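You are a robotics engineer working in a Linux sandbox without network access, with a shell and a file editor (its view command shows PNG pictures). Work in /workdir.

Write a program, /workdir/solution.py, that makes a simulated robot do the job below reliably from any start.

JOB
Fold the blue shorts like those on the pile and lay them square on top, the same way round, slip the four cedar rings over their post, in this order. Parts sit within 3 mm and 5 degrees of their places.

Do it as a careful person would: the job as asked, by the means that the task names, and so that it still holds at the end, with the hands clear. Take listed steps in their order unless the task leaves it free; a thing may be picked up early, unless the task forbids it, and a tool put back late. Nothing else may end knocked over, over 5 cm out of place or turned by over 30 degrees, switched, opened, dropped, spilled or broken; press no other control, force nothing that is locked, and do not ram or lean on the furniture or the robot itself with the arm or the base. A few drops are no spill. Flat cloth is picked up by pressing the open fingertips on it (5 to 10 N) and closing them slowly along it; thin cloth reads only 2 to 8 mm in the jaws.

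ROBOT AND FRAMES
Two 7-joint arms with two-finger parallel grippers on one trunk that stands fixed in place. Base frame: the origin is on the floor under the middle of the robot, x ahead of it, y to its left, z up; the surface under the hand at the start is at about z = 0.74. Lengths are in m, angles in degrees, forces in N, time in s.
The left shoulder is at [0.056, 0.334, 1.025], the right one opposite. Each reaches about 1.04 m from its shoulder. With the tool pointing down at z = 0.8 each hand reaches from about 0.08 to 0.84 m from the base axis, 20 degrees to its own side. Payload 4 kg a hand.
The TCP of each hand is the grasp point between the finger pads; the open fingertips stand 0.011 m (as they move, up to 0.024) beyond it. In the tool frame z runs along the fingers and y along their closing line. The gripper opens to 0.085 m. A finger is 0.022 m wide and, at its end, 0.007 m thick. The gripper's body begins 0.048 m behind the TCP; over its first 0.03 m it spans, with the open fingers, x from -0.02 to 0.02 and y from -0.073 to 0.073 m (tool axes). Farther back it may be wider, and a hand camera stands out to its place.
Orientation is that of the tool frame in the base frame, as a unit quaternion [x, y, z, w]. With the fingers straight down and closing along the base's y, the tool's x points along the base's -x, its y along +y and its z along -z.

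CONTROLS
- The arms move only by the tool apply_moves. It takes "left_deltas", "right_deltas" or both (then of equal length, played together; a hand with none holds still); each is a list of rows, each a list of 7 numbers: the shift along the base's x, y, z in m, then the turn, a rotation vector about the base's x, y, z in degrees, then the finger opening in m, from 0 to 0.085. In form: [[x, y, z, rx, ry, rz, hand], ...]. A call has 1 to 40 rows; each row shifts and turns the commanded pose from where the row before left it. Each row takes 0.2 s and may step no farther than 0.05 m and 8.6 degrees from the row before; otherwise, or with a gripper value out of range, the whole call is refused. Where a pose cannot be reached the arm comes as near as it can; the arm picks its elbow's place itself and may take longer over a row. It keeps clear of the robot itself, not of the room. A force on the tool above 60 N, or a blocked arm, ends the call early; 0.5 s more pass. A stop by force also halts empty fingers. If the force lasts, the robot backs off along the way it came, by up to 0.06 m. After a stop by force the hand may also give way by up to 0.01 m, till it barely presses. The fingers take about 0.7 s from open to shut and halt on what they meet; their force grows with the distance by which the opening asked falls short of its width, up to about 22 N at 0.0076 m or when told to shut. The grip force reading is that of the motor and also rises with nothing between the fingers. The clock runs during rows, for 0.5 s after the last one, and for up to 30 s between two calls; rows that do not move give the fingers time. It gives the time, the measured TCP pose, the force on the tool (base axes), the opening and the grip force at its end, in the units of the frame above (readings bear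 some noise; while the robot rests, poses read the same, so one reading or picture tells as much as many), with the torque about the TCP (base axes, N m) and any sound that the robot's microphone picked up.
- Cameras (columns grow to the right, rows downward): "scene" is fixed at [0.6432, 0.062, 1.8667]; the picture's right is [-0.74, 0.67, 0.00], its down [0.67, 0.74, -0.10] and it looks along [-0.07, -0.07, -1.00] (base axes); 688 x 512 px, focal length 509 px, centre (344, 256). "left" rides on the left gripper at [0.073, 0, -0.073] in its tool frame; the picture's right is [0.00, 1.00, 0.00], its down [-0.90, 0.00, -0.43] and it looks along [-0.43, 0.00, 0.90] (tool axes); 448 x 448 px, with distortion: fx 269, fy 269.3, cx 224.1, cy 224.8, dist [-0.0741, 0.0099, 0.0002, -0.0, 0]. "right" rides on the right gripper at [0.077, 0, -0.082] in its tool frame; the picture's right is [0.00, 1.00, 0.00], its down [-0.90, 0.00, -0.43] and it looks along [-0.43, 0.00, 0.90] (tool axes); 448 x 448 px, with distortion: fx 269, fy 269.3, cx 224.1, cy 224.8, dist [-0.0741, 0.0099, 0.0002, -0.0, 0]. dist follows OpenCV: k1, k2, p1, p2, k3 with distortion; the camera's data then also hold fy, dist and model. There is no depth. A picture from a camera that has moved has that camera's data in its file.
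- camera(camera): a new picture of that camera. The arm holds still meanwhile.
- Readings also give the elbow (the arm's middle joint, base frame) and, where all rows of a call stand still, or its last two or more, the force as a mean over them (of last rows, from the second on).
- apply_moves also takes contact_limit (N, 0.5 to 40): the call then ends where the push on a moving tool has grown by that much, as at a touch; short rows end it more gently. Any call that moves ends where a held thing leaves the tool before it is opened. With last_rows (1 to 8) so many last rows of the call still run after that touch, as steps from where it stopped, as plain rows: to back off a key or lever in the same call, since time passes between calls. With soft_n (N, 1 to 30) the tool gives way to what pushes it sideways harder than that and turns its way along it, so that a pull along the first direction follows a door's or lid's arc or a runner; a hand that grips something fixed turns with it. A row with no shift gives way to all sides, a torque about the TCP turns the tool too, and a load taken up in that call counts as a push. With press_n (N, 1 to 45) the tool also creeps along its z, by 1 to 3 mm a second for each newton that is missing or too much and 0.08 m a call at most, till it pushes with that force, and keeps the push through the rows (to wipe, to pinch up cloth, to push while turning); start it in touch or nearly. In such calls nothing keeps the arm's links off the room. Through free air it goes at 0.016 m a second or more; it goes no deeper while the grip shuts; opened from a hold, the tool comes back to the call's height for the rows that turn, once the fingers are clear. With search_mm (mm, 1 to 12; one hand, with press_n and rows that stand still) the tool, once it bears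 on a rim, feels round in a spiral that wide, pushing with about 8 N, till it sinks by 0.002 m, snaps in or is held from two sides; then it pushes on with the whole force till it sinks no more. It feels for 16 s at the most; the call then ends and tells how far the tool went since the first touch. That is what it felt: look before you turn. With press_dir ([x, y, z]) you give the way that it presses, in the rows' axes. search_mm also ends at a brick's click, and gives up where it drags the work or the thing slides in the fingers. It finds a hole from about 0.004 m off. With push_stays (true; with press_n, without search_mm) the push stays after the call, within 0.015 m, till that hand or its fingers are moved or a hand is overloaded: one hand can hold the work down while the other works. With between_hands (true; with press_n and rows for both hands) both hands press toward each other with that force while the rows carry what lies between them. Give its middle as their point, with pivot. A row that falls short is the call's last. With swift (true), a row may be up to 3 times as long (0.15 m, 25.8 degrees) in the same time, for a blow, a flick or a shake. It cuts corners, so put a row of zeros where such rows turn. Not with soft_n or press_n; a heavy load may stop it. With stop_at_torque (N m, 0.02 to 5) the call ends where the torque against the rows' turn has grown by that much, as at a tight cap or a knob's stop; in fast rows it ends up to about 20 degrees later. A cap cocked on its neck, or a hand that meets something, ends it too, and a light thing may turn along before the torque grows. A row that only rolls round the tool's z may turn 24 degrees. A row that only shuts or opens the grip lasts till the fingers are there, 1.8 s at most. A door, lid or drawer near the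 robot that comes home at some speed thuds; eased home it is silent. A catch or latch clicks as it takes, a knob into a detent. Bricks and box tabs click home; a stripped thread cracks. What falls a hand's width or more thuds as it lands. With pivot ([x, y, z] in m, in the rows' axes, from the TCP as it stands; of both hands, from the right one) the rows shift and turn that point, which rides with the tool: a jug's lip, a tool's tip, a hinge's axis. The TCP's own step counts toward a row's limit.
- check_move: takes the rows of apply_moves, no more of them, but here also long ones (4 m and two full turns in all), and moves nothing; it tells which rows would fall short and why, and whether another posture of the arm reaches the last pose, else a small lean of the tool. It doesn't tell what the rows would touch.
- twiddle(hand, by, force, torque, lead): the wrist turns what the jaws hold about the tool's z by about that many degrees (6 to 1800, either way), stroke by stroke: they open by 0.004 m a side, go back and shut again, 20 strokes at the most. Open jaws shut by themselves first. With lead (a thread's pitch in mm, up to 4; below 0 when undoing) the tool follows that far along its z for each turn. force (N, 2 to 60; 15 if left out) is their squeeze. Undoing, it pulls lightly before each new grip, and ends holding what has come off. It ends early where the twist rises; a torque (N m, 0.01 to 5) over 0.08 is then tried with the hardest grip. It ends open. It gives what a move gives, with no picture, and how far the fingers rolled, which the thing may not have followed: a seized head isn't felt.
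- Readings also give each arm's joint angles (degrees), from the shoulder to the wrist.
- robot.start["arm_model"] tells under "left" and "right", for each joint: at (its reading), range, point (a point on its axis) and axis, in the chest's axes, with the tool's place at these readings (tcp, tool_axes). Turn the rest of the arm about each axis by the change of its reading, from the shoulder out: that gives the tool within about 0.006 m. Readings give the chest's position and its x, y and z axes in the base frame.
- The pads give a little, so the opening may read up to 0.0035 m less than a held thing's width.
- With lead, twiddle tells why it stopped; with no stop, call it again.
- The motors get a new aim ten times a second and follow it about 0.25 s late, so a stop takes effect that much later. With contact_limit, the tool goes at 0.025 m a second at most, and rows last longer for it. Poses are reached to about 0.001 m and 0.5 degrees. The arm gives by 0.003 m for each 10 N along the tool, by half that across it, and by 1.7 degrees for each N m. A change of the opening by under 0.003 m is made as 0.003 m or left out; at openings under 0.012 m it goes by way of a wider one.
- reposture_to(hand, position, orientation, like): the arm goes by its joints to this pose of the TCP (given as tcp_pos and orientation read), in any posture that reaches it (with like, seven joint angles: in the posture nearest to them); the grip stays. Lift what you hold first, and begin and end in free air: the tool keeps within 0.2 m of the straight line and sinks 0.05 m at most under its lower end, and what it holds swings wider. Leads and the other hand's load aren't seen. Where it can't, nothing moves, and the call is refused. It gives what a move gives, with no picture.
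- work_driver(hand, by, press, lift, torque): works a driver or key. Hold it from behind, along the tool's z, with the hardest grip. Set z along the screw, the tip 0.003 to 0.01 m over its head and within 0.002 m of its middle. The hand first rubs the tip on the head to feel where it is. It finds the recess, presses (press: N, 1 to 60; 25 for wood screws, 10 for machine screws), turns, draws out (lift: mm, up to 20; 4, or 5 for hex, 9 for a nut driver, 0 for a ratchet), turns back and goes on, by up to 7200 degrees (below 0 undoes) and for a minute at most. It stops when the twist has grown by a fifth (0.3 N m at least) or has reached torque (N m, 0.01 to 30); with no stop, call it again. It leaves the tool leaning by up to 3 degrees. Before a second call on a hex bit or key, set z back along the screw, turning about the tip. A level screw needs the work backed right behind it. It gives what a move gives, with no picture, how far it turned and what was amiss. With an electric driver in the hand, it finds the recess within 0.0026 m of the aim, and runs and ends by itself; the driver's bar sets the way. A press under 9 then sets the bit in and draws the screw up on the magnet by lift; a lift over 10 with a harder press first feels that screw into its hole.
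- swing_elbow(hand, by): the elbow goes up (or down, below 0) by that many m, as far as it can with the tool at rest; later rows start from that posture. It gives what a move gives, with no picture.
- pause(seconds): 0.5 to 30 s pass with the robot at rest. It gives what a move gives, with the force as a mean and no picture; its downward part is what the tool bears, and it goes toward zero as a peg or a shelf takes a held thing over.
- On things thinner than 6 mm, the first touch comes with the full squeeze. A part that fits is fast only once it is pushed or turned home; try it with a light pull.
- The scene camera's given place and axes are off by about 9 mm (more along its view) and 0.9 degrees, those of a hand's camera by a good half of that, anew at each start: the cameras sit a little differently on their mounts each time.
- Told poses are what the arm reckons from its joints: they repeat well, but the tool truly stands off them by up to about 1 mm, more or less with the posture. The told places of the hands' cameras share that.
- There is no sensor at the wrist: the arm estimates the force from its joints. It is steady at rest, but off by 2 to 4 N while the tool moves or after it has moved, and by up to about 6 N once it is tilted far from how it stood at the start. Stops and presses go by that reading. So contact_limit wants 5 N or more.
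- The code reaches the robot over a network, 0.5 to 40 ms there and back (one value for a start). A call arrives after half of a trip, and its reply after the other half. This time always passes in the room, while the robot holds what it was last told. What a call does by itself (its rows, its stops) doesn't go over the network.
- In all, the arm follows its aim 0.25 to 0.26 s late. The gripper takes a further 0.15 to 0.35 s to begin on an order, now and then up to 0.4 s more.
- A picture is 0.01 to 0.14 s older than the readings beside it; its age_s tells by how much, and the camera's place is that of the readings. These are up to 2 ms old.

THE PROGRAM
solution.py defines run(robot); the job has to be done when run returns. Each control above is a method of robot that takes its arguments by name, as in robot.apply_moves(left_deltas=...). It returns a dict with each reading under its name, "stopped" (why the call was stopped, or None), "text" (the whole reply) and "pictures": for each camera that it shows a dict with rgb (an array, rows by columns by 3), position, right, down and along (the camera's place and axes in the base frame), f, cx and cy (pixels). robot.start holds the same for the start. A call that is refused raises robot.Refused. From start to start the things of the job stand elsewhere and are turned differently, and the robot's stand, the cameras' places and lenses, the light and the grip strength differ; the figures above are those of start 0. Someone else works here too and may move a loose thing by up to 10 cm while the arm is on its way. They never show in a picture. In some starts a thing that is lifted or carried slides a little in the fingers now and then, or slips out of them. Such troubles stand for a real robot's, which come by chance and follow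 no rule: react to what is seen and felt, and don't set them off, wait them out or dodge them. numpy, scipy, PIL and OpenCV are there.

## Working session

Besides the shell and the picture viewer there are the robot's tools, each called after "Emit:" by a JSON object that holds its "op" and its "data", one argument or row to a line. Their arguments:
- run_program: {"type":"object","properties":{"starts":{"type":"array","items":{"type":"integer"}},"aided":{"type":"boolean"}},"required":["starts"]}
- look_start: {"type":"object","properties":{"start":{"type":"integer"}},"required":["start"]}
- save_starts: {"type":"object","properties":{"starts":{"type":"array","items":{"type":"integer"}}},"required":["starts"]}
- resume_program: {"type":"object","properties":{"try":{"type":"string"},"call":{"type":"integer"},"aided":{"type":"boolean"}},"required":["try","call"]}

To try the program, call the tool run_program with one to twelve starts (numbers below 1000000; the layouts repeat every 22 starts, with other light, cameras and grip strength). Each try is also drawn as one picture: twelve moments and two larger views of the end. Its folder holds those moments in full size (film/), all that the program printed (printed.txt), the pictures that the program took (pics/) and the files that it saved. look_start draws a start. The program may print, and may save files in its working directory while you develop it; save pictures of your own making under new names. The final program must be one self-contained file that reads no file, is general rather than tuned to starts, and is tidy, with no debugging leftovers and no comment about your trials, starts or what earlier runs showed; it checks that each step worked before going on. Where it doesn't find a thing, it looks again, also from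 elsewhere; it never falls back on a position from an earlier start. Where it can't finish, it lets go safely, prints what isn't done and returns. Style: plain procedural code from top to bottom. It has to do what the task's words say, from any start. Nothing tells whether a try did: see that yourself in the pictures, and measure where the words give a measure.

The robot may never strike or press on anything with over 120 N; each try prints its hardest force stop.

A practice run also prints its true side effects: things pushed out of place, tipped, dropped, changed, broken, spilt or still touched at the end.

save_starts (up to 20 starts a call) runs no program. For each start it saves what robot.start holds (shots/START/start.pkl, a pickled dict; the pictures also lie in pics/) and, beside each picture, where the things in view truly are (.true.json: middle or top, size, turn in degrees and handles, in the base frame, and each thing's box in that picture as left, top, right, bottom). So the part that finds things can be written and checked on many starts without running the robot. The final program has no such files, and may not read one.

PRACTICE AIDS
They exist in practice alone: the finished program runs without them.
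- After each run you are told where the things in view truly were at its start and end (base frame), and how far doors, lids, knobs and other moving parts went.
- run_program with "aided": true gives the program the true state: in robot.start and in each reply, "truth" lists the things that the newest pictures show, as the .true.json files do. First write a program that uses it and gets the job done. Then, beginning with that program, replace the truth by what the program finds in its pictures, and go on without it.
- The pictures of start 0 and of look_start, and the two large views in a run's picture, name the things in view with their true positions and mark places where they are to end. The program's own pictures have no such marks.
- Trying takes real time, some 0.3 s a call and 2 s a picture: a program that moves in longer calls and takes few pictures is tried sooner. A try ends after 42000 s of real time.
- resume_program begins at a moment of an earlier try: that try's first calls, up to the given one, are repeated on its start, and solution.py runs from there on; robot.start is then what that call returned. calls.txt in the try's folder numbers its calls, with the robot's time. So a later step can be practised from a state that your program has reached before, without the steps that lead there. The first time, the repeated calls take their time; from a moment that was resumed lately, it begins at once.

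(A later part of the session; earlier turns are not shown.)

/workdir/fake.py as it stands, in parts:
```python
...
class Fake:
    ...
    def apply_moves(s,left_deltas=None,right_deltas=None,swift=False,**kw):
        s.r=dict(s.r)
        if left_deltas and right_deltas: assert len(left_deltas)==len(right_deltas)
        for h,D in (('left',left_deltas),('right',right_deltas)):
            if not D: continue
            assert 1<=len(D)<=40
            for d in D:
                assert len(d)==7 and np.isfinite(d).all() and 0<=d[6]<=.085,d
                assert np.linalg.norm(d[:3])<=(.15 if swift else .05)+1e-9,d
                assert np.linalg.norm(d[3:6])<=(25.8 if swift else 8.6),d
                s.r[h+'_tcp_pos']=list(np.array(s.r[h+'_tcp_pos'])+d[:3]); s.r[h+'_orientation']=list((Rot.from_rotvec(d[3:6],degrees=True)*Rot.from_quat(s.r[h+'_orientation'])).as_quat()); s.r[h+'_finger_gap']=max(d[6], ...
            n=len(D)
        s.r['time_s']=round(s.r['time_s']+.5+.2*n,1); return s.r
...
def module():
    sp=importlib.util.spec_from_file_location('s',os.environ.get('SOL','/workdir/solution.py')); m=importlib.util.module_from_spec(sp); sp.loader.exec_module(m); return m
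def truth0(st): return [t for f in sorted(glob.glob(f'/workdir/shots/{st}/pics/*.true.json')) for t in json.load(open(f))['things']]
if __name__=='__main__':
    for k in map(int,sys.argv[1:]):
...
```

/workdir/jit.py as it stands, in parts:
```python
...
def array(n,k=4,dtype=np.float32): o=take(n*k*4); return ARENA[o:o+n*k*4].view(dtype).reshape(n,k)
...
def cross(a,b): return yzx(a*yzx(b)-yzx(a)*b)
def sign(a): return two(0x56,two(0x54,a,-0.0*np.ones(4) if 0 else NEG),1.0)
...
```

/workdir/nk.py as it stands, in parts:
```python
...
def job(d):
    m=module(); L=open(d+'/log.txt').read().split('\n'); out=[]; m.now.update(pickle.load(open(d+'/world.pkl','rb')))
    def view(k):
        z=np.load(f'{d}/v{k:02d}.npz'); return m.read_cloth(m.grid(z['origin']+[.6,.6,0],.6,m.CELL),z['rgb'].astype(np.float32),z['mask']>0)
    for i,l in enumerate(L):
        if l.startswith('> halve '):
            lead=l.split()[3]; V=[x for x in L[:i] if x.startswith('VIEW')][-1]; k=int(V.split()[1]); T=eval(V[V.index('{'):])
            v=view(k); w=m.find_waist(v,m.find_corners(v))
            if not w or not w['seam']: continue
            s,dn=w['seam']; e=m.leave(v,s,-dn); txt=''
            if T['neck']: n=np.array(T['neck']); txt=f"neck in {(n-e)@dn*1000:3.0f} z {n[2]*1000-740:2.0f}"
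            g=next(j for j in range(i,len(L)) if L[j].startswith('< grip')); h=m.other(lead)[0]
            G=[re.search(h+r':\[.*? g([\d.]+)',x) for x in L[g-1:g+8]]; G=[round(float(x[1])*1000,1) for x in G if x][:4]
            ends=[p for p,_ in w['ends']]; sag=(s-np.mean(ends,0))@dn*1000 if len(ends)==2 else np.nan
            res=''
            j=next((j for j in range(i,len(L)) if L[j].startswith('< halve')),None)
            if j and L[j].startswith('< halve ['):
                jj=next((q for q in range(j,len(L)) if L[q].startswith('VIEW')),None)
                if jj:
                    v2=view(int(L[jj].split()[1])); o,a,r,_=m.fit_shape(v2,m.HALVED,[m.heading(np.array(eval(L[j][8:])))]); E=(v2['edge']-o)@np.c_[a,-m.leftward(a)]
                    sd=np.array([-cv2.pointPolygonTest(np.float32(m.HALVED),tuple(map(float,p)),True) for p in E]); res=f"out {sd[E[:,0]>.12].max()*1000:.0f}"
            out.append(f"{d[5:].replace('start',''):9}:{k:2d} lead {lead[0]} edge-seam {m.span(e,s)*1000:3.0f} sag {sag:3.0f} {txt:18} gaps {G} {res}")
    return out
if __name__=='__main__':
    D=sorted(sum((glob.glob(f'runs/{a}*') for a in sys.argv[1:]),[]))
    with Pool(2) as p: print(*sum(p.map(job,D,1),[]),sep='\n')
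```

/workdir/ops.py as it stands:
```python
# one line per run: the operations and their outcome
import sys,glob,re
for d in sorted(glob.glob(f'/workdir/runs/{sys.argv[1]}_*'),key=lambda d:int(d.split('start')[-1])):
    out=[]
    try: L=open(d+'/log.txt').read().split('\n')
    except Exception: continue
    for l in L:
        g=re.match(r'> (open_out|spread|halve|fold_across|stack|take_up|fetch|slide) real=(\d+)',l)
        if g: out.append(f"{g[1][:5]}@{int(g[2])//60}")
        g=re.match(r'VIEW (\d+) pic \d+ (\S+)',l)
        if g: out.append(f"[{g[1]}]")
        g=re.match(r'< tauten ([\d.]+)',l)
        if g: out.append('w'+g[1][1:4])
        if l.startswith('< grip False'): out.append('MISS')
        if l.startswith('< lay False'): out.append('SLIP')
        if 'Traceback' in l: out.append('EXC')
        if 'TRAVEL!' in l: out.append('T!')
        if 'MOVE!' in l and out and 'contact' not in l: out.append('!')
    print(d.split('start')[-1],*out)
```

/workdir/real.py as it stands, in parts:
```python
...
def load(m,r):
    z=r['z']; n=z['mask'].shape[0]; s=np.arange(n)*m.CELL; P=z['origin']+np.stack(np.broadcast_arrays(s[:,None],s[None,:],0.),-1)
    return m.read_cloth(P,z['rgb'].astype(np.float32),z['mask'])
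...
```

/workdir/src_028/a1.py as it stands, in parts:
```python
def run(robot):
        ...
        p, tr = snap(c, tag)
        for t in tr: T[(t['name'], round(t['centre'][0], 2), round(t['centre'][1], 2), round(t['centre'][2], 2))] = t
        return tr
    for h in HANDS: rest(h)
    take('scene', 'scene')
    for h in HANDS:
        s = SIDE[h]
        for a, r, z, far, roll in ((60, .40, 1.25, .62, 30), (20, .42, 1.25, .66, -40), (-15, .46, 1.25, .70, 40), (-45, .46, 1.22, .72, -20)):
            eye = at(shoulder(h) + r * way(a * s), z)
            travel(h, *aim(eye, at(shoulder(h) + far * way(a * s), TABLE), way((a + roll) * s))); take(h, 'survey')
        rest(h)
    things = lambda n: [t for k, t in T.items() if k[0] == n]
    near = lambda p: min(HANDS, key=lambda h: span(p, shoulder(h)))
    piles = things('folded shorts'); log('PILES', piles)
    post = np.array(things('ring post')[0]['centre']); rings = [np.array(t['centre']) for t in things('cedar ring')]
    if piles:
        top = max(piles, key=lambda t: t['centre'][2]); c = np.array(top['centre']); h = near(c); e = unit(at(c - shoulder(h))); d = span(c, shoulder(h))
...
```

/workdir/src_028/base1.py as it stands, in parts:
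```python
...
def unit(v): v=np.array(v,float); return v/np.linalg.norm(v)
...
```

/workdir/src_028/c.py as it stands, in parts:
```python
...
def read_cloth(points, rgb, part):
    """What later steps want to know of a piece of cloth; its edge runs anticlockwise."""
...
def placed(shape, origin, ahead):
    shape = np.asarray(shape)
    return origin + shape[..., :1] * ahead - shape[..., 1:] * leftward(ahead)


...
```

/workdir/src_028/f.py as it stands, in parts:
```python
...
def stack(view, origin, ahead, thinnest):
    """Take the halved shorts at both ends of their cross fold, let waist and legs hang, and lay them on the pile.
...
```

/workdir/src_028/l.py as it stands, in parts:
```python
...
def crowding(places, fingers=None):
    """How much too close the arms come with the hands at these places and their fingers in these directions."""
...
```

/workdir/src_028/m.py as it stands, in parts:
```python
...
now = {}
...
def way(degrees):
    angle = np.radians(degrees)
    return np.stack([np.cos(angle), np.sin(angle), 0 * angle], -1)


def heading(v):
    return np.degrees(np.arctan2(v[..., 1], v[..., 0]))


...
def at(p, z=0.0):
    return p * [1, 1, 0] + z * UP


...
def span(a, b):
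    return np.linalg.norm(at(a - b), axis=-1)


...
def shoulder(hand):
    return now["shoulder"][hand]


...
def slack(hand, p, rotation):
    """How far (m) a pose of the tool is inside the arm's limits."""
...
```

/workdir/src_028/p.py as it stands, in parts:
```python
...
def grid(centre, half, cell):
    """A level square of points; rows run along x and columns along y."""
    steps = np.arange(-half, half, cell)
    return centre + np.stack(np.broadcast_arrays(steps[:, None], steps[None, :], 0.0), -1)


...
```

```bash
cd /workdir; export OMP_NUM_THREADS=1; for r in 024 025 026 027 029; do python ops.py $r | awk -v r=$r '{m=$1%22; if(m==2||m==7||m==13||m==14||m==3||m==10||m==20) print r, "L" m, $0}' | sed 's/\[[0-9]*\] *//g; s/! //g' | cut -c1-330; done; python nv.py 026_start5001 026_start5004 026_start5007 026_start5008 027_start5018 027_start5019 027_start5023 029_start5026 029_start5030 025_start90 025_start91 025_start95 025_start98 024_start86 024_start101 024_start108 2>&1 | tail -20
```

```text
024 L2 2 open_@13 w.42 open_@25 w.42 sprea@37 fetch@37 sprea@45 fetch@45 open_@53 w.45 open_@64 w.35 sprea@77 w.29 open_@90 w.41 open_@98 w.46 sprea@106 w.29 
024 L10 10 open_@13 w.40 sprea@29 w.30 sprea@48 w.30 sprea@59 w.31 open_@73 w.44 open_@85 w.38 open_@94 w.38 open_@101 w.47 open_@109 w.47 !
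024 L3 25 open_@13 w.41 sprea@29 w.27 sprea@47 w.27 sprea@58 w.28 halve@70 slide@70 slide@71 MISS open_@77 w.47 sprea@89 w.30 halve@96 slide@96 slide@97 w.4 open_@104 w.36 
024 L7 29 open_@15 w.31 open_@26 w.41 sprea@42 MISS open_@50 w.46 open_@60 w.39 open_@73 w.33 sprea@81 w.31 sprea@93 w.32 open_@100 w.38 open_@108 w.41 
024 L13 57 open_@19 w.22 open_@31 w.28 sprea@50 fetch@50 open_@54 w.44 sprea@68 fetch@68 sprea@71 fetch@71 open_@74 w.42 sprea@85 w.28 open_@96 w.39 open_@103 w.43 open_@109 w.42 
024 L14 80 open_@15 w.29 open_@27 w.47 sprea@46 MISS sprea@50 MISS open_@54 w.47 sprea@63 w.28 open_@74 w.42 open_@85 w.38 sprea@93 w.32 open_@100 w.40 sprea@107 w.32 
024 L20 86 open_@13 w.46 sprea@29 w.32 halve@45 slide@45 slide@47 w.43 stack@61 
025 L2 90 open_@23 w.43 sprea@43 w.31 open_@51 fetch@51 open_@57 w.44 sprea@70 w.30 open_@81 fetch@81 open_@84 w.44 sprea@91 w.29 halve@98 slide@98 slide@99 w.43 stack@106 take_@125 
025 L3 91 open_@16 w.42 sprea@40 w.27 halve@46 slide@46 slide@47 w.40 stack@57 
025 L7 95 open_@19 w.42 sprea@37 w.30 halve@47 slide@47 slide@47 w.43 stack@59 take_@80 open_@85 w.46 open_@92 fetch@92 open_@94 w.46 sprea@101 w.31 halve@108 slide@108 slide@109 w.40 stack@120 MISS stack@123 MISS stack@125 MISS 
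025 L10 98 open_@14 w.44 sprea@38 w.32 halve@46 slide@46 slide@46 w.40 stack@59 take_@78 open_@84 w.44 sprea@90 fetch@90 sprea@93 w.27 open_@99 w.39 open_@106 w.37 take_@115 !
025 L13 101 open_@20 w.37 sprea@37 w.31 halve@46 slide@46 slide@46 w.37 SLIP open_@58 w.42 open_@72 w.46 open_@81 w.36 open_@87 w.38 sprea@94 w.29 halve@101 slide@101 slide@102 w.40 stack@110 
025 L14 102 open_@17 w.36 open_@35 w.47 open_@45 w.46 take_@59 open_@70 w.23 open_@81 w.45 open_@90 w.41 open_@99 w.37 open_@106 w.38 open_@115 w.43 !
025 L20 108 open_@14 w.42 sprea@41 w.28 halve@49 slide@49 slide@50 w.43 stack@62 take_@81 open_@86 w.46 open_@94 w.43 sprea@101 fetch@101 sprea@105 w.32 SLIP open_@113 w.41 
026 L7 5001 open_@13 w.42 sprea@29 w.30 halve@38 slide@38 slide@39 w.40 stack@50 take_@72 open_@79 w.40 open_@85 w.46 sprea@94 w.29 halve@101 slide@101 slide@102 w.40 stack@112 SLIP take_@119 
026 L10 5004 open_@12 w.40 sprea@32 w.30 halve@41 slide@41 slide@42 w.39 stack@51 take_@67 open_@75 w.42 open_@83 w.43 sprea@90 fetch@90 open_@95 w.27 SLIP take_@103 open_@111 w.17 open_@117 w.41 
026 L13 5007 open_@20 w.37 sprea@31 w.32 open_@42 w.47 open_@51 w.48 open_@62 w.47 open_@73 fetch@73 open_@75 w.43 sprea@83 w.30 halve@90 slide@90 slide@91 w.40 stack@99 stack@102 take_@115 open_@119 w.46 
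026 L14 5008 open_@19 w.38 sprea@31 w.30 open_@42 w.41 open_@51 w.41 open_@62 w.45 sprea@71 w.28 halve@78 slide@78 slide@79 w.40 stack@85 Ttake_@100 open_@107 w.47 open_@115 w.21 open_@119 w.43 
027 L20 5014 open_@13 w.44 sprea@32 w.31 sprea@40 w.32 open_@46 w.45 open_@57 w.46 sprea@65 w.30 open_@72 w.47 open_@80 w.47 open_@90 fetch@90 open_@93 fetch@93 sprea@96 MISS open_@101 fetch@101 open_@104 w.47 sprea@111 w.32 open_@119 w.47 
027 L2 5018 open_@20 w.42 sprea@32 w.31 open_@42 fetch@42 open_@45 w.45 sprea@53 w.30 halve@64 slide@64 slide@65 w.41 open_@74 w.42 SLIP open_@81 w.44 open_@90 w.42 open_@100 w.47 open_@108 w.47 open_@116 w.37 
027 L3 5019 open_@16 w.42 sprea@34 w.28 halve@43 slide@43 slide@44 w.38 stack@52 take_@66 open_@71 w.41 open_@79 w.37 open_@89 fetch@89 sprea@92 w.27 open_@102 w.47 sprea@109 w.29 halve@117 slide@117 slide@118 w.41 !
027 L7 5023 open_@18 w.44 sprea@32 w.32 halve@40 slide@40 slide@41 w.40 stack@50 take_@66 take_@69 open_@75 w.31 SLIP open_@87 w.31 open_@95 w.40 open_@105 w.36 open_@113 w.39 
029 L10 5026 open_@10 w.40 sprea@30 w.32 open_@40 w.44 open_@48 w.44 sprea@58 w.29 halve@66 slide@66 slide@67 w.43 stack@76 take_@92 open_@98 w.46 EXC
029 L13 5029 open_@19 w.38 sprea@35 w.32 open_@43 w.41 open_@52 w.42 sprea@60 w.32 halve@66 slide@66 slide@67 MISS open_@69 fetch@69 open_@71 w.43 sprea@77 w.30 halve@87 slide@87 slide@87 w.38 open_@97 fetch@97 EXC
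029 L14 5030 open_@17 w.37 sprea@32 w.32 open_@42 fetch@42 open_@45 w.43 sprea@55 w.32 halve@63 slide@63 slide@63 w.40 stack@72 take_@86 open_@92 w.43 EXC
86/14    T seen n/f/l/r [ 8 10  5 21] bare [  6 373 365   4] beyond 18 crease 0.013 band -6
86/15    T seen n/f/l/r [10 11  4 21] bare [ 8 10  5 21] beyond 3 crease 0.012 band -5
86/16    T seen n/f/l/r [10 10  2 21] bare [10 11  4 21] beyond 2 crease 0.009 band -7
90/16    F seen n/f/l/r [30  3 35 -1] bare [ 6 10 41  4] beyond 26 crease 0.019 band -59
91/12    T seen n/f/l/r [22 36 13 23] bare [ 27 373 367  28] beyond 11 crease 0.014 band 0
95/12    F seen n/f/l/r [ 4 53 79  1] bare [ 6  8 19  6] beyond 65 crease 0.022 band 13
98/12    F seen n/f/l/r [31 24 30 -2] bare [35  3 36  1] beyond 23 crease 0.009 band 4
5001/10  F seen n/f/l/r [ 4 20  1 -3] bare [3 5 5 2] beyond 19 crease 0.018 band -34
5001/17  F seen n/f/l/r [42 35 34 28] bare [3 5 5 2] beyond 39 crease 0.029 band -177
5004/10  F seen n/f/l/r [ 3 70 64  4] bare [6 7 6 4] beyond 64 crease 0.015 band 19
5007/23  F seen n/f/l/r [  3  43 118  -1] bare [5 6 5 2] beyond 113 crease 0.029 band 4
5008/18  F seen n/f/l/r [ 1 35 84 -3] bare [2 2 1 2] beyond 83 crease 0.020 band -6
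5019/13  F seen n/f/l/r [29 13 17 14] bare [ 8 28 20  5] beyond 26 crease 0.019 band -26
5023/11  F seen n/f/l/r [18 -5 12  0] bare [4 2 6 4] beyond 15 crease 0.017 band -49
5026/13  F seen n/f/l/r [ 4  5 43 -2] bare [ 5 27 14  4] beyond 35 crease 0.018 band -15
5030/16  F seen n/f/l/r [10 -6 19  0] bare [6 1 4 4] beyond 15 crease 0.021 band -33
```

View /workdir/v/a.png

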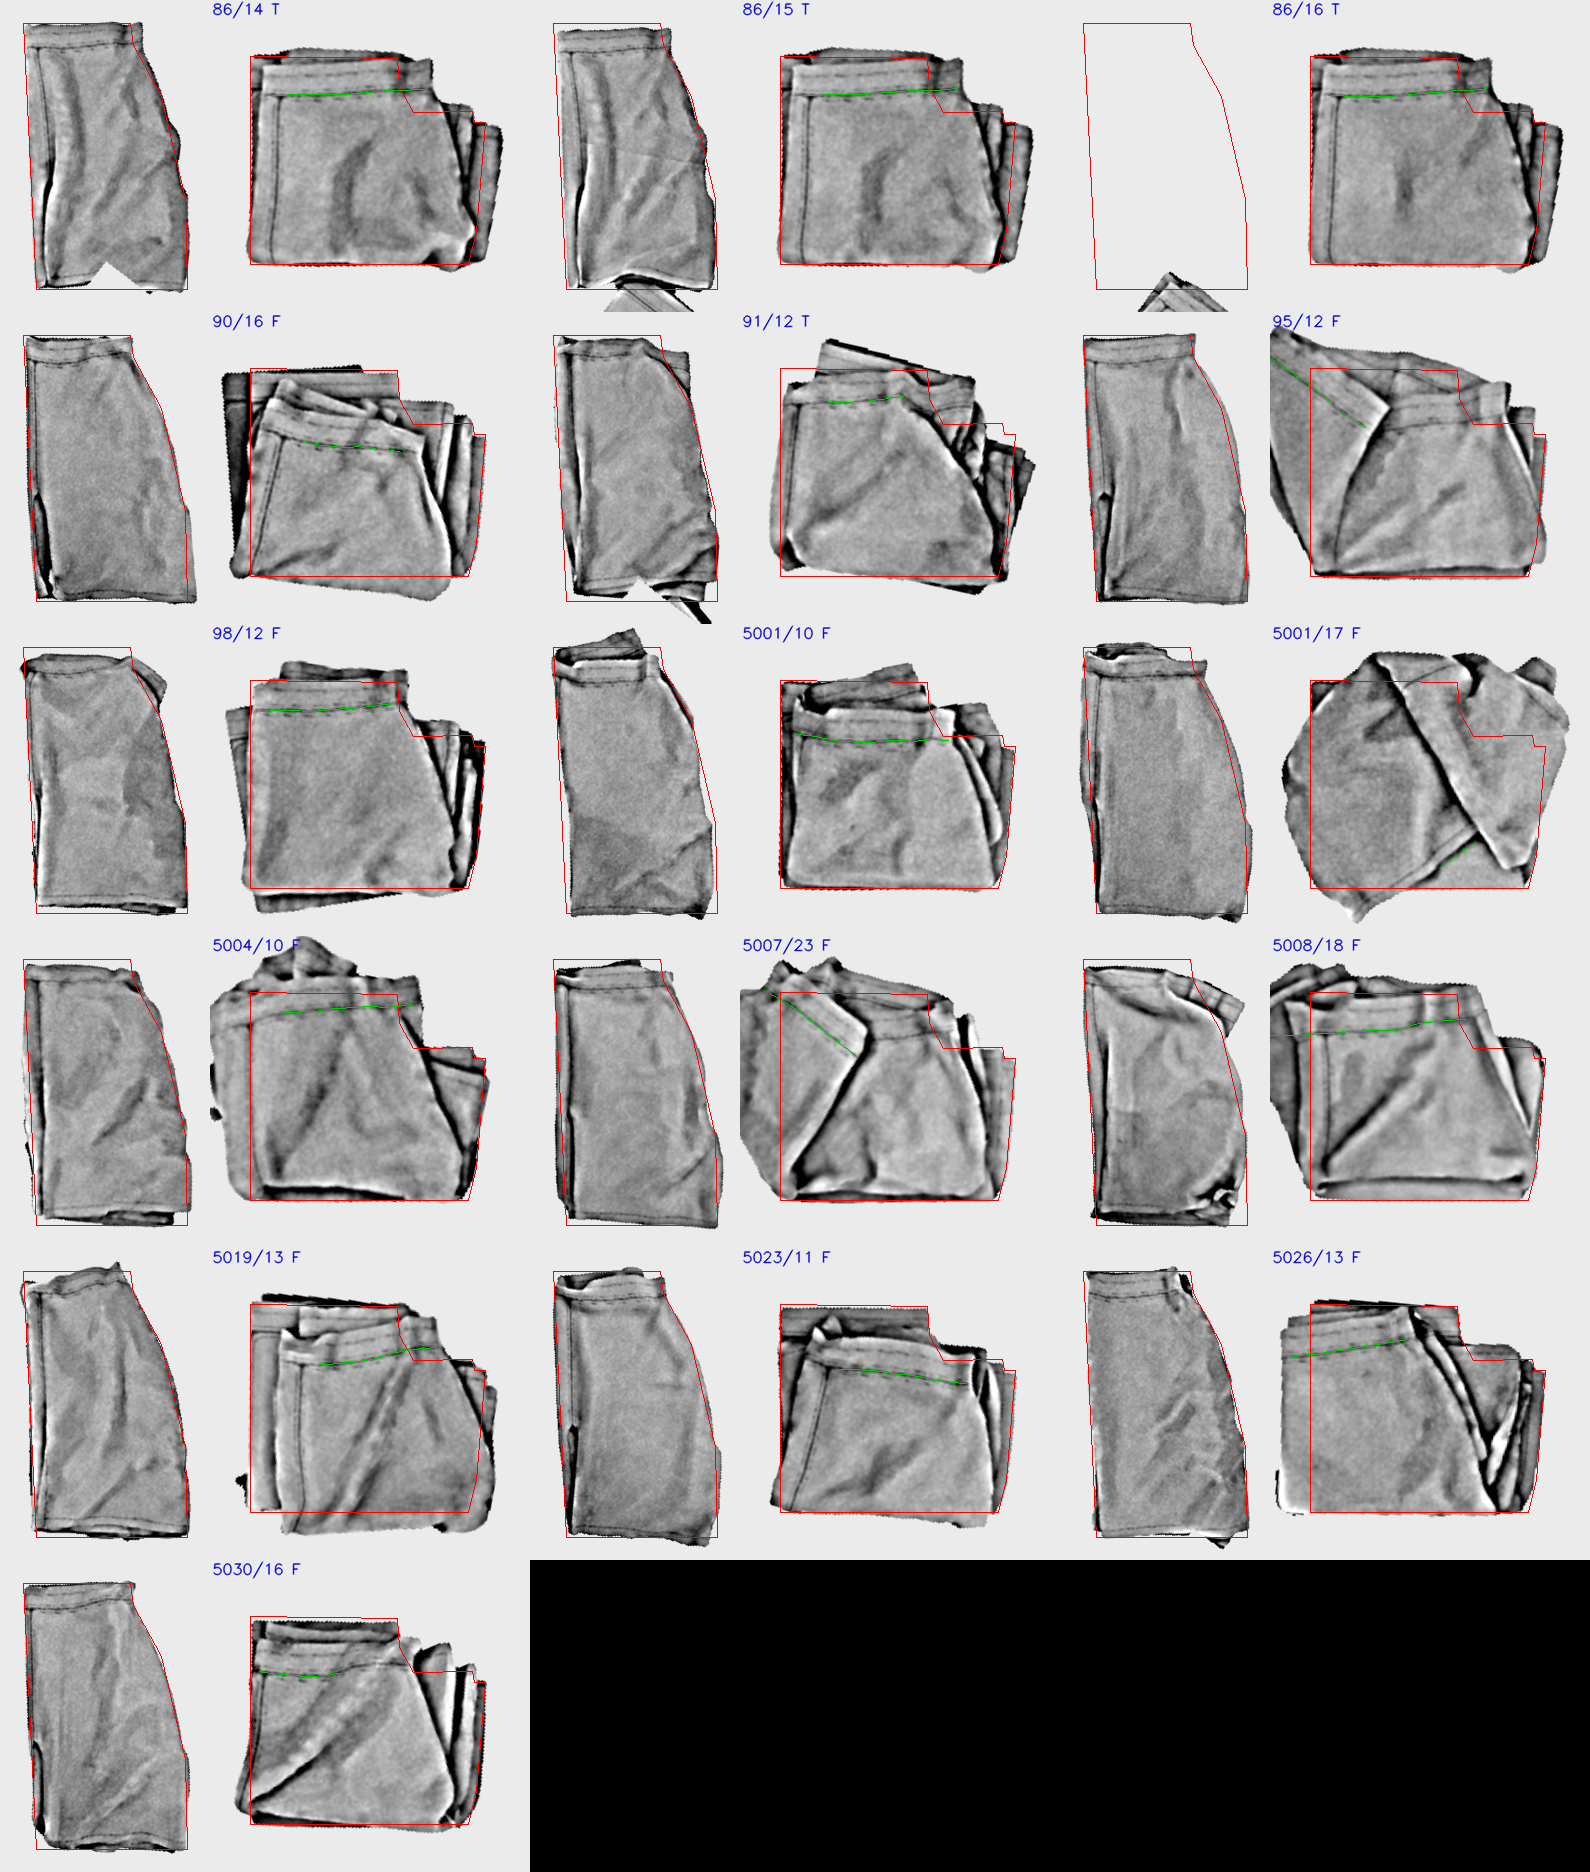

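```bash
cd /workdir; export OMP_NUM_THREADS=1; for s in 026_start5007 026_start5008 027_start5018 029_start5026 027_start5014 027_start5019; do r=${s%%_*}; python ops.py $r | grep "^${s##*start} " | sed 's/! //g; s/@[0-9]*//g; s/w\.[0-9]* //g' | cut -c1-300; done; python tv.py 026 400 5 5007:11:20 5008:9:16; cp v/a.png v/b1.png
```

```text
5007 [1] [2] [3] [4] [5] [6] [7] [8] [9] [10] open_ [11] sprea [12] open_ [13] open_ [14] open_ [15] open_ fetch [16] open_ [17] sprea [18] halve slide slide [19] [20] stack [21] [22] stack [23] take_ [24] open_ [25] [26] [27] [28] [29] [30]
5008 [1] [2] [3] [4] [5] [6] [7] [8] [9] open_ [10] sprea [11] open_ [12] open_ [13] open_ [14] sprea [15] halve slide slide [16] [17] stack T[18] take_ [19] open_ [20] open_ [21] open_ [22] [23] [24]
5018 [1] [2] [3] [4] [5] open_ [6] sprea [7] open_ fetch [8] open_ [9] sprea [10] halve slide slide [11] [12] open_ SLIP [13] open_ [14] open_ [15] open_ [16] open_ [17] open_ [18] [19] [20] [21] [22] [23]
5026 [1] [2] [3] open_ [4] [5] [6] sprea [7] open_ [8] open_ [9] sprea [10] halve slide slide [11] [12] stack [13] take_ [14] open_ [15] EXC
5014 [1] [2] [3] open_ [4] [5] [6] [7] [8] sprea [9] sprea [10] open_ [11] open_ [12] sprea [13] open_ [14] open_ [15] open_ fetch [16] open_ fetch [17] sprea MISS [18] open_ fetch [19] open_ [20] sprea [21] open_ [22] [23] [24] [25] [26] [27] [28] [29]
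5019 [1] [2] [3] open_ [4] [5] [6] [7] [8] [9] sprea [10] halve slide slide [11] [12] stack [13] take_ [14] open_ [15] open_ [16] open_ fetch [17] sprea [18] open_ [19] sprea [20] halve slide slide [21] [22] [23] [24] [25] [26] !
```

View /workdir/v/a.png

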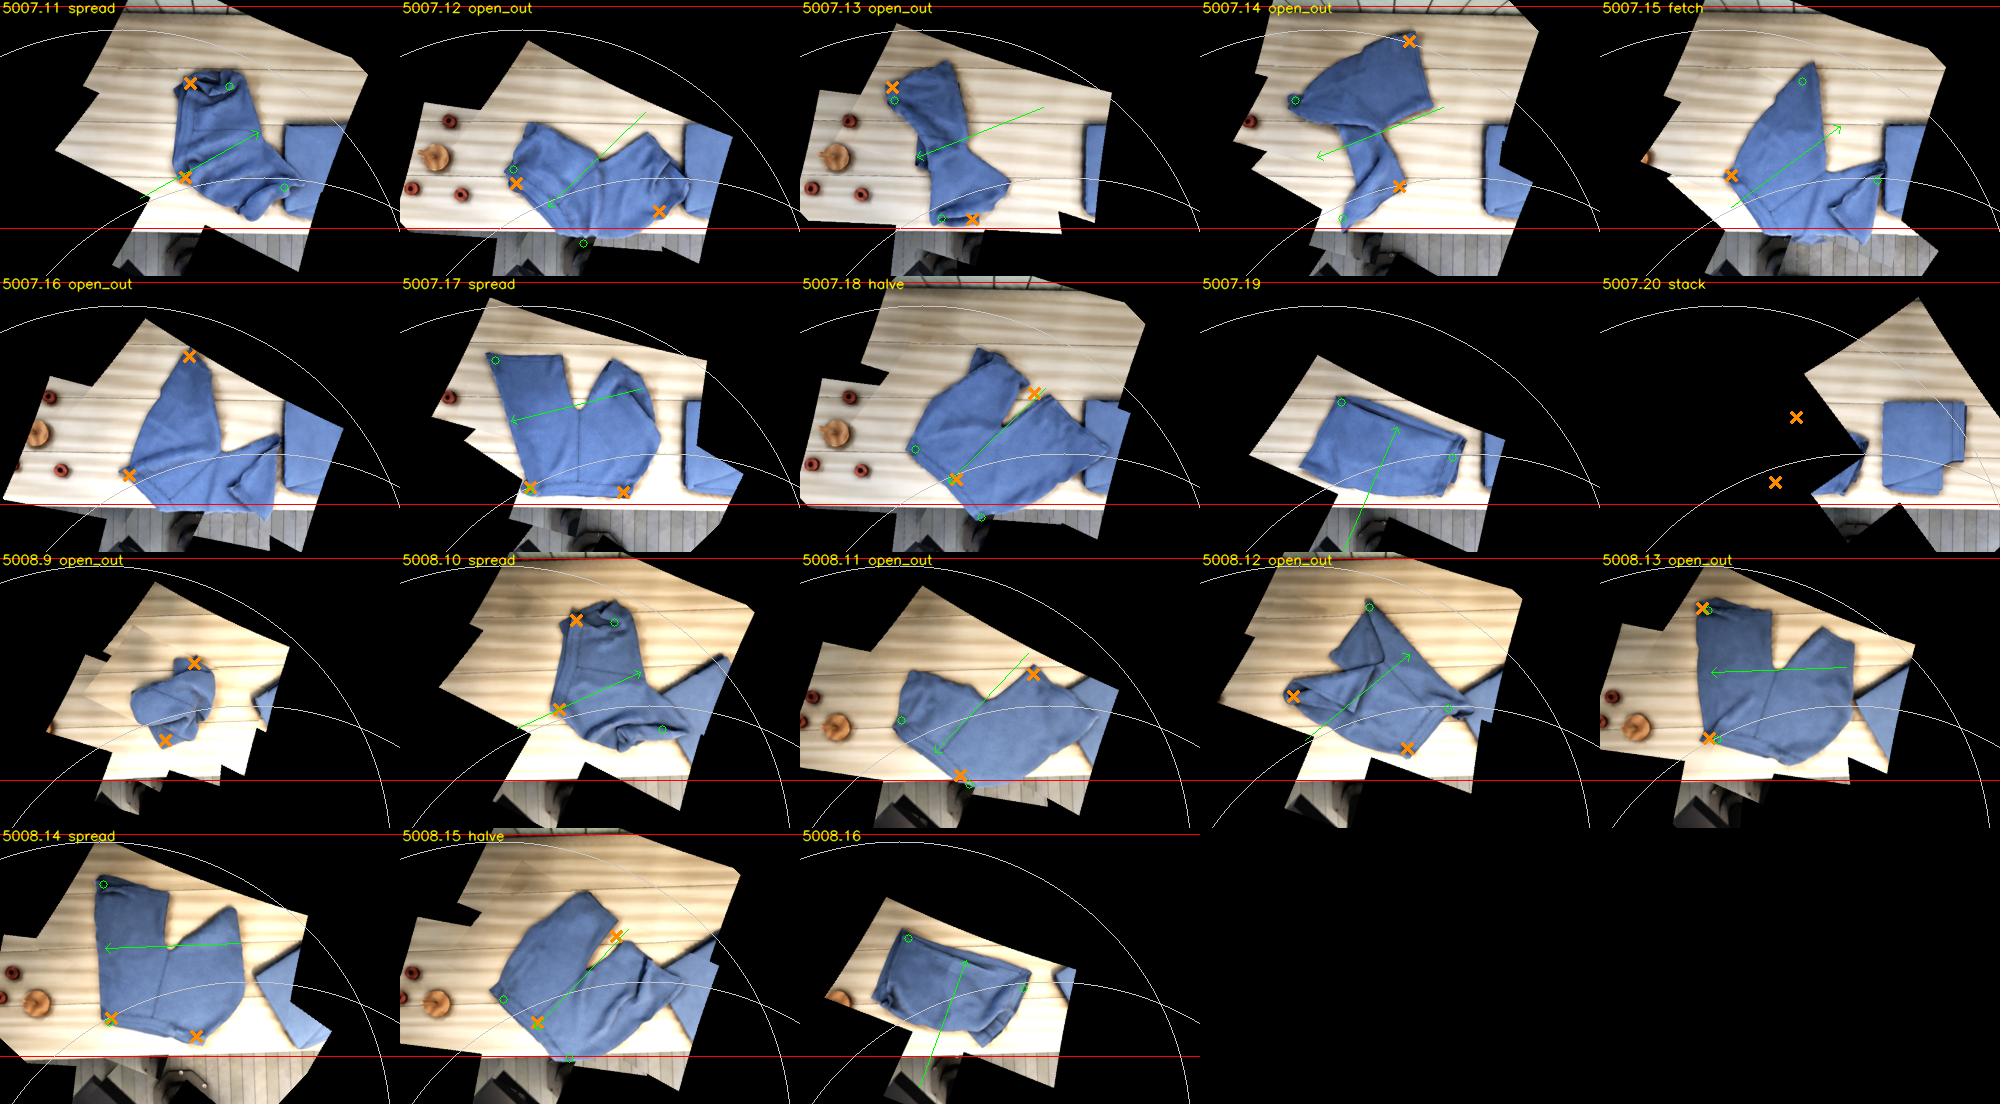

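```bash
cd /workdir; export OMP_NUM_THREADS=1; cat fake.py | head -30; cat > sl.py <<'EOF'
# replay the geometry of each logged stack: poses per stage
import sys,re,glob,pickle,numpy as np
from fake import module
def cases(pats):
  for d in sorted(sum((glob.glob(f'runs/{a}*') for a in pats),[])):
    L=open(d+'/log.txt').read().split('\n')
    for i,l in enumerate(L):
        if l.startswith('> stack'):
            m=module(); m.now.update(pickle.load(open(d+'/world.pkl','rb')))
            m.now['shoulder']={'left':np.array([.057,.334,1.025]),'right':np.array([.057,-.334,1.025])}
            k=int([x for x in L[:i] if x.startswith('VIEW')][-2].split()[1]); z=np.load(f'{d}/v{k:02d}.npz')
            v=m.read_cloth(m.grid(z['origin']+[.6,.6,0],.6,m.CELL),z['rgb'].astype(np.float32),z['mask']>0)
            o,a=[np.array(eval(x)) for x in re.findall(r'\[.*?\]',l)[:2]]
            P=[x for x in L[:i] if x.startswith('PILE ')][-1]; mid=np.array(eval(re.findall(r'\[.*?\]',P)[0])); ah=m.way(float(P.split('] ')[1].split()[0]))
            m.now['pile']=(mid-m.placed(m.PILE_MIDDLE,0,ah),ah)
            yield d[5:].replace('start',''),m,v,o,a
def setpose(m,poses):
    m.now['reading']={}
    for h,p in poses.items(): m.now['reading'].update({h+'_tcp_pos':p[0],h+'_orientation':p[1].as_quat(),h+'_finger_gap':.007})
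    m.now['opening']={h:0 for h in m.HANDS}
def replay(m,v,o,a):
    got={}
    def grip(ways): got['grip']=ways; setpose(m,{h:ways[h][1][-1] for h in ways}); return True
    def carry(ways): got['ways']=ways; return True
    m.grip,m.carry,m.unroll=grip,carry,lambda:None
    m.stack(v,o,a,0); return got
def describe(m,W):
    N=len(W['left']); out=[]
    for k in range(N):
        P={h:W[h][k][0] for h in m.HANDS}; R={h:W[h][k][1] for h in m.HANDS}; line=m.unit(m.at(P['left']+R['left'].apply([0,0,.02])-P['right']-R['right'].apply([0,0,.02])))
        c=m.crowding(P,{h:R[h].apply(m.UP) for h in m.HANDS}); s=''
        for h in m.HANDS:
            y=R[h].apply([0,1,0]); y=y*np.sign(y@line); z=R[h].apply(m.UP); fw=np.cross(line,m.UP)
            s+=f" | {h[0]} d{m.span(P[h],m.shoulder(h)):.2f} pitch{np.degrees(np.arctan2(z@fw,-z[2])):4.0f} roll{np.degrees(np.arcsin(y[2])):4.0f} twist{np.degrees(np.arcsin(y@fw)):4.0f} sl{m.slack(h,P[h],R[h])*1000:4.0f}"
        out.append(f"  {k} crowd {c*1000:3.0f}"+s)
    return out
if __name__=='__main__':
    for name,m,v,o,a in cases(sys.argv[1:]):
        g=replay(m,v,o,a); print(name,'pile',np.round(m.placed(m.PILE_MIDDLE,*m.now['pile']),2),round(m.heading(m.now['pile'][1])),'strip',round(m.heading(a)))
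        print(*describe(m,{h:[g['grip'][h][1][-1]]+g['ways'][h] for h in m.HANDS}),sep='\n')
EOF
python sl.py 029_start5031 029_start5030 029_start5026 027_start5023
```

```text
# dry run with a kinematic stand-in, to catch Python errors before a long batch
import sys,os,pickle,json,glob,importlib.util,numpy as np,copy
from scipy.spatial.transform import Rotation as Rot
class Fake:
    class Refused(Exception): pass
    def __init__(s,st,truth=None):
        s.start=pickle.load(open(f'/workdir/shots/{st}/start.pkl','rb')); s.r={k:v for k,v in s.start.items() if k!='pictures'}; s.truth=truth; s.r['pictures']={}; s.r['text']=''
    def apply_moves(s,left_deltas=None,right_deltas=None,swift=False,**kw):
        s.r=dict(s.r)
        if left_deltas and right_deltas: assert len(left_deltas)==len(right_deltas)
        for h,D in (('left',left_deltas),('right',right_deltas)):
            if not D: continue
            assert 1<=len(D)<=40
            for d in D:
                assert len(d)==7 and np.isfinite(d).all() and 0<=d[6]<=.085,d
                assert np.linalg.norm(d[:3])<=(.15 if swift else .05)+1e-9,d
                assert np.linalg.norm(d[3:6])<=(25.8 if swift else 8.6),d
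                s.r[h+'_tcp_pos']=list(np.array(s.r[h+'_tcp_pos'])+d[:3]); s.r[h+'_orientation']=list((Rot.from_rotvec(d[3:6],degrees=True)*Rot.from_quat(s.r[h+'_orientation'])).as_quat()); s.r[h+'_finger_gap']=max(d[6],.008)
            n=len(D)
        s.r['time_s']=round(s.r['time_s']+.5+.2*n,1); return s.r
    def reposture_to(s,hand,position,orientation,like=None):
        s.r=dict(s.r); s.r[hand+'_tcp_pos']=position; s.r[hand+'_orientation']=orientation; s.r['time_s']+=3; return s.r
    def pause(s,seconds): return s.r
    def camera(s,camera): return {**s.r,'pictures':{camera:s.start['pictures'][camera]},'truth':s.truth() if callable(s.truth) else s.truth}
def module():
    sp=importlib.util.spec_from_file_location('s',os.environ.get('SOL','/workdir/solution.py')); m=importlib.util.module_from_spec(sp); sp.loader.exec_module(m); return m
def truth0(st): return [t for f in sorted(glob.glob(f'/workdir/shots/{st}/pics/*.true.json')) for t in json.load(open(f))['things']]
if __name__=='__main__':
    for k in map(int,sys.argv[1:]):
        d=f'/tmp/x_start{k}'; os.system(f'rm -rf {d}'); os.makedirs(d); os.chdir(d)
027_5023 pile [0.82 0.13 0.74] -28 strip -64
  0 crowd   0 | l d0.64 pitch   0 roll -13 twist  -1 sl  17 | r d0.90 pitch -41 roll  13 twist  11 sl   6
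  1 crowd   0 | l d0.65 pitch   8 roll  21 twist  -2 sl 114 | r d0.88 pitch -21 roll  38 twist   9 sl  20
  2 crowd   0 | l d0.72 pitch  17 roll  18 twist  -2 sl  42 | r d0.85 pitch  -8 roll  39 twist   7 sl  15
  3 crowd   0 | l d0.81 pitch  31 roll  17 twist  -4 sl  12 | r d0.86 pitch   5 roll  41 twist   5 sl  13
  4 crowd   0 | l d0.94 pitch  58 roll  14 twist  -9 sl  17 | r d0.91 pitch  29 roll  48 twist  -1 sl  14
  5 crowd   0 | l d1.01 pitch  80 roll   9 twist -13 sl  14 | r d0.95 pitch  49 roll  51 twist  -6 sl  18
  6 crowd   0 | l d0.95 pitch  58 roll   5 twist  -3 sl   8 | r d0.91 pitch  37 roll  39 twist  -5 sl  18
  7 crowd   0 | l d0.88 pitch  53 roll   0 twist   3 sl  55 | r d0.87 pitch  28 roll  24 twist  -3 sl   7
  8 crowd   0 | l d0.80 pitch  65 roll   2 twist   2 sl 170 | r d0.82 pitch  32 roll  14 twist  -2 sl  31
  9 crowd   0 | l d0.72 pitch  77 roll   3 twist   0 sl 141 | r d0.78 pitch  45 roll  13 twist  -5 sl  84
029_5026 pile [ 0.41 -0.62  0.74] 6 strip 41
  0 crowd   0 | l d0.75 pitch  -0 roll -13 twist   0 sl  36 | r d0.66 pitch   0 roll  13 twist   0 sl  19
  1 crowd   0 | l d0.76 pitch  16 roll -72 twist   4 sl 202 | r d0.65 pitch   8 roll   7 twist   0 sl  12
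  2 crowd   0 | l d0.80 pitch  25 roll -70 twist   7 sl 200 | r d0.64 pitch  10 roll   6 twist   1 sl  12
  3 crowd   0 | l d0.86 pitch  36 roll -67 twist  11 sl 143 | r d0.64 pitch   8 roll   7 twist   0 sl   4
  4 crowd   0 | l d0.93 pitch  45 roll -62 twist  15 sl  68 | r d0.65 pitch  10 roll   6 twist   1 sl   6
  5 crowd   0 | l d0.97 pitch  48 roll -59 twist  17 sl  28 | r d0.66 pitch  12 roll   5 twist   1 sl   8
  6 crowd   0 | l d0.94 pitch  54 roll -55 twist  24 sl  74 | r d0.61 pitch   9 roll  13 twist  -2 sl  35
  7 crowd   0 | l d0.91 pitch  61 roll -50 twist  32 sl 114 | r d0.54 pitch  20 roll  12 twist  -4 sl 139
  8 crowd   0 | l d0.88 pitch  66 roll -43 twist  40 sl 132 | r d0.48 pitch  32 roll  11 twist  -7 sl 179
  9 crowd   0 | l d0.86 pitch  68 roll -36 twist  48 sl 138 | r d0.43 pitch  45 roll   9 twist  -9 sl 172
029_5030 pile [0.85 0.19 0.74] -24 strip -69
  0 crowd   0 | l d0.61 pitch   0 roll -13 twist  -1 sl  43 | r d0.92 pitch -45 roll  13 twist  11 sl   6
  1 crowd   0 | l d0.63 pitch   3 roll  22 twist  -1 sl 132 | r d0.90 pitch -30 roll  39 twist  11 sl  22
  2 crowd   0 | l d0.70 pitch  14 roll  19 twist  -2 sl  52 | r d0.88 pitch -15 roll  43 twist   8 sl  18
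  3 crowd   0 | l d0.81 pitch  28 roll  17 twist  -3 sl   4 | r d0.89 pitch   4 roll  49 twist   4 sl  20
  4 crowd   0 | l d0.94 pitch  58 roll  15 twist  -9 sl  17 | r d0.96 pitch  43 roll  58 twist  -5 sl  20
  5 crowd   0 | l d1.01 pitch  80 roll   9 twist -13 sl  13 | r d1.00 pitch  77 roll  59 twist -16 sl  20
  6 crowd   0 | l d0.96 pitch  60 roll   5 twist  -4 sl  13 | r d0.97 pitch  50 roll  46 twist -11 sl  15
  7 crowd   0 | l d0.89 pitch  53 roll   1 twist   3 sl  50 | r d0.92 pitch  37 roll  32 twist  -8 sl  15
  8 crowd   0 | l d0.81 pitch  65 roll   2 twist   2 sl 163 | r d0.88 pitch  34 roll  17 twist  -4 sl   2
  9 crowd   0 | l d0.73 pitch  77 roll   3 twist   0 sl 145 | r d0.83 pitch  45 roll  13 twist  -5 sl  39
029_5031 pile [ 0.65 -0.49  0.74] 27 strip -40
  0 crowd   0 | l d0.76 pitch  15 roll -13 twist  -2 sl   2 | r d0.66 pitch  -1 roll  13 twist  -2 sl 124
  1 crowd   0 | l d0.77 pitch  25 roll  -8 twist  -5 sl  13 | r d0.66 pitch  -0 roll  13 twist  -2 sl  46
  2 crowd   0 | l d0.79 pitch  31 roll -16 twist  -3 sl  17 | r d0.68 pitch   2 roll  14 twist  -2 sl   7
  3 crowd   0 | l d0.83 pitch  32 roll -28 twist  -0 sl  17 | r d0.71 pitch  14 roll  15 twist  -3 sl   7
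  4 crowd   0 | l d0.90 pitch  32 roll -46 twist   3 sl  20 | r d0.78 pitch  32 roll   1 twist   1 sl  21
  5 crowd   0 | l d0.94 pitch  28 roll -56 twist   2 sl  15 | r d0.82 pitch  34 roll -11 twist   5 sl  15
  6 crowd   0 | l d0.92 pitch  26 roll -47 twist   6 sl  20 | r d0.77 pitch  27 roll  -3 twist   0 sl  14
  7 crowd   0 | l d0.90 pitch  27 roll -35 twist   9 sl  12 | r d0.71 pitch  22 roll  10 twist  -6 sl   9
  8 crowd   0 | l d0.88 pitch  33 roll -28 twist  13 sl   7 | r d0.65 pitch  32 roll  10 twist  -9 sl  99
  9 crowd   0 | l d0.87 pitch  41 roll -27 twist  20 sl  17 | r d0.59 pitch  45 roll   7 twist -11 sl 157
```

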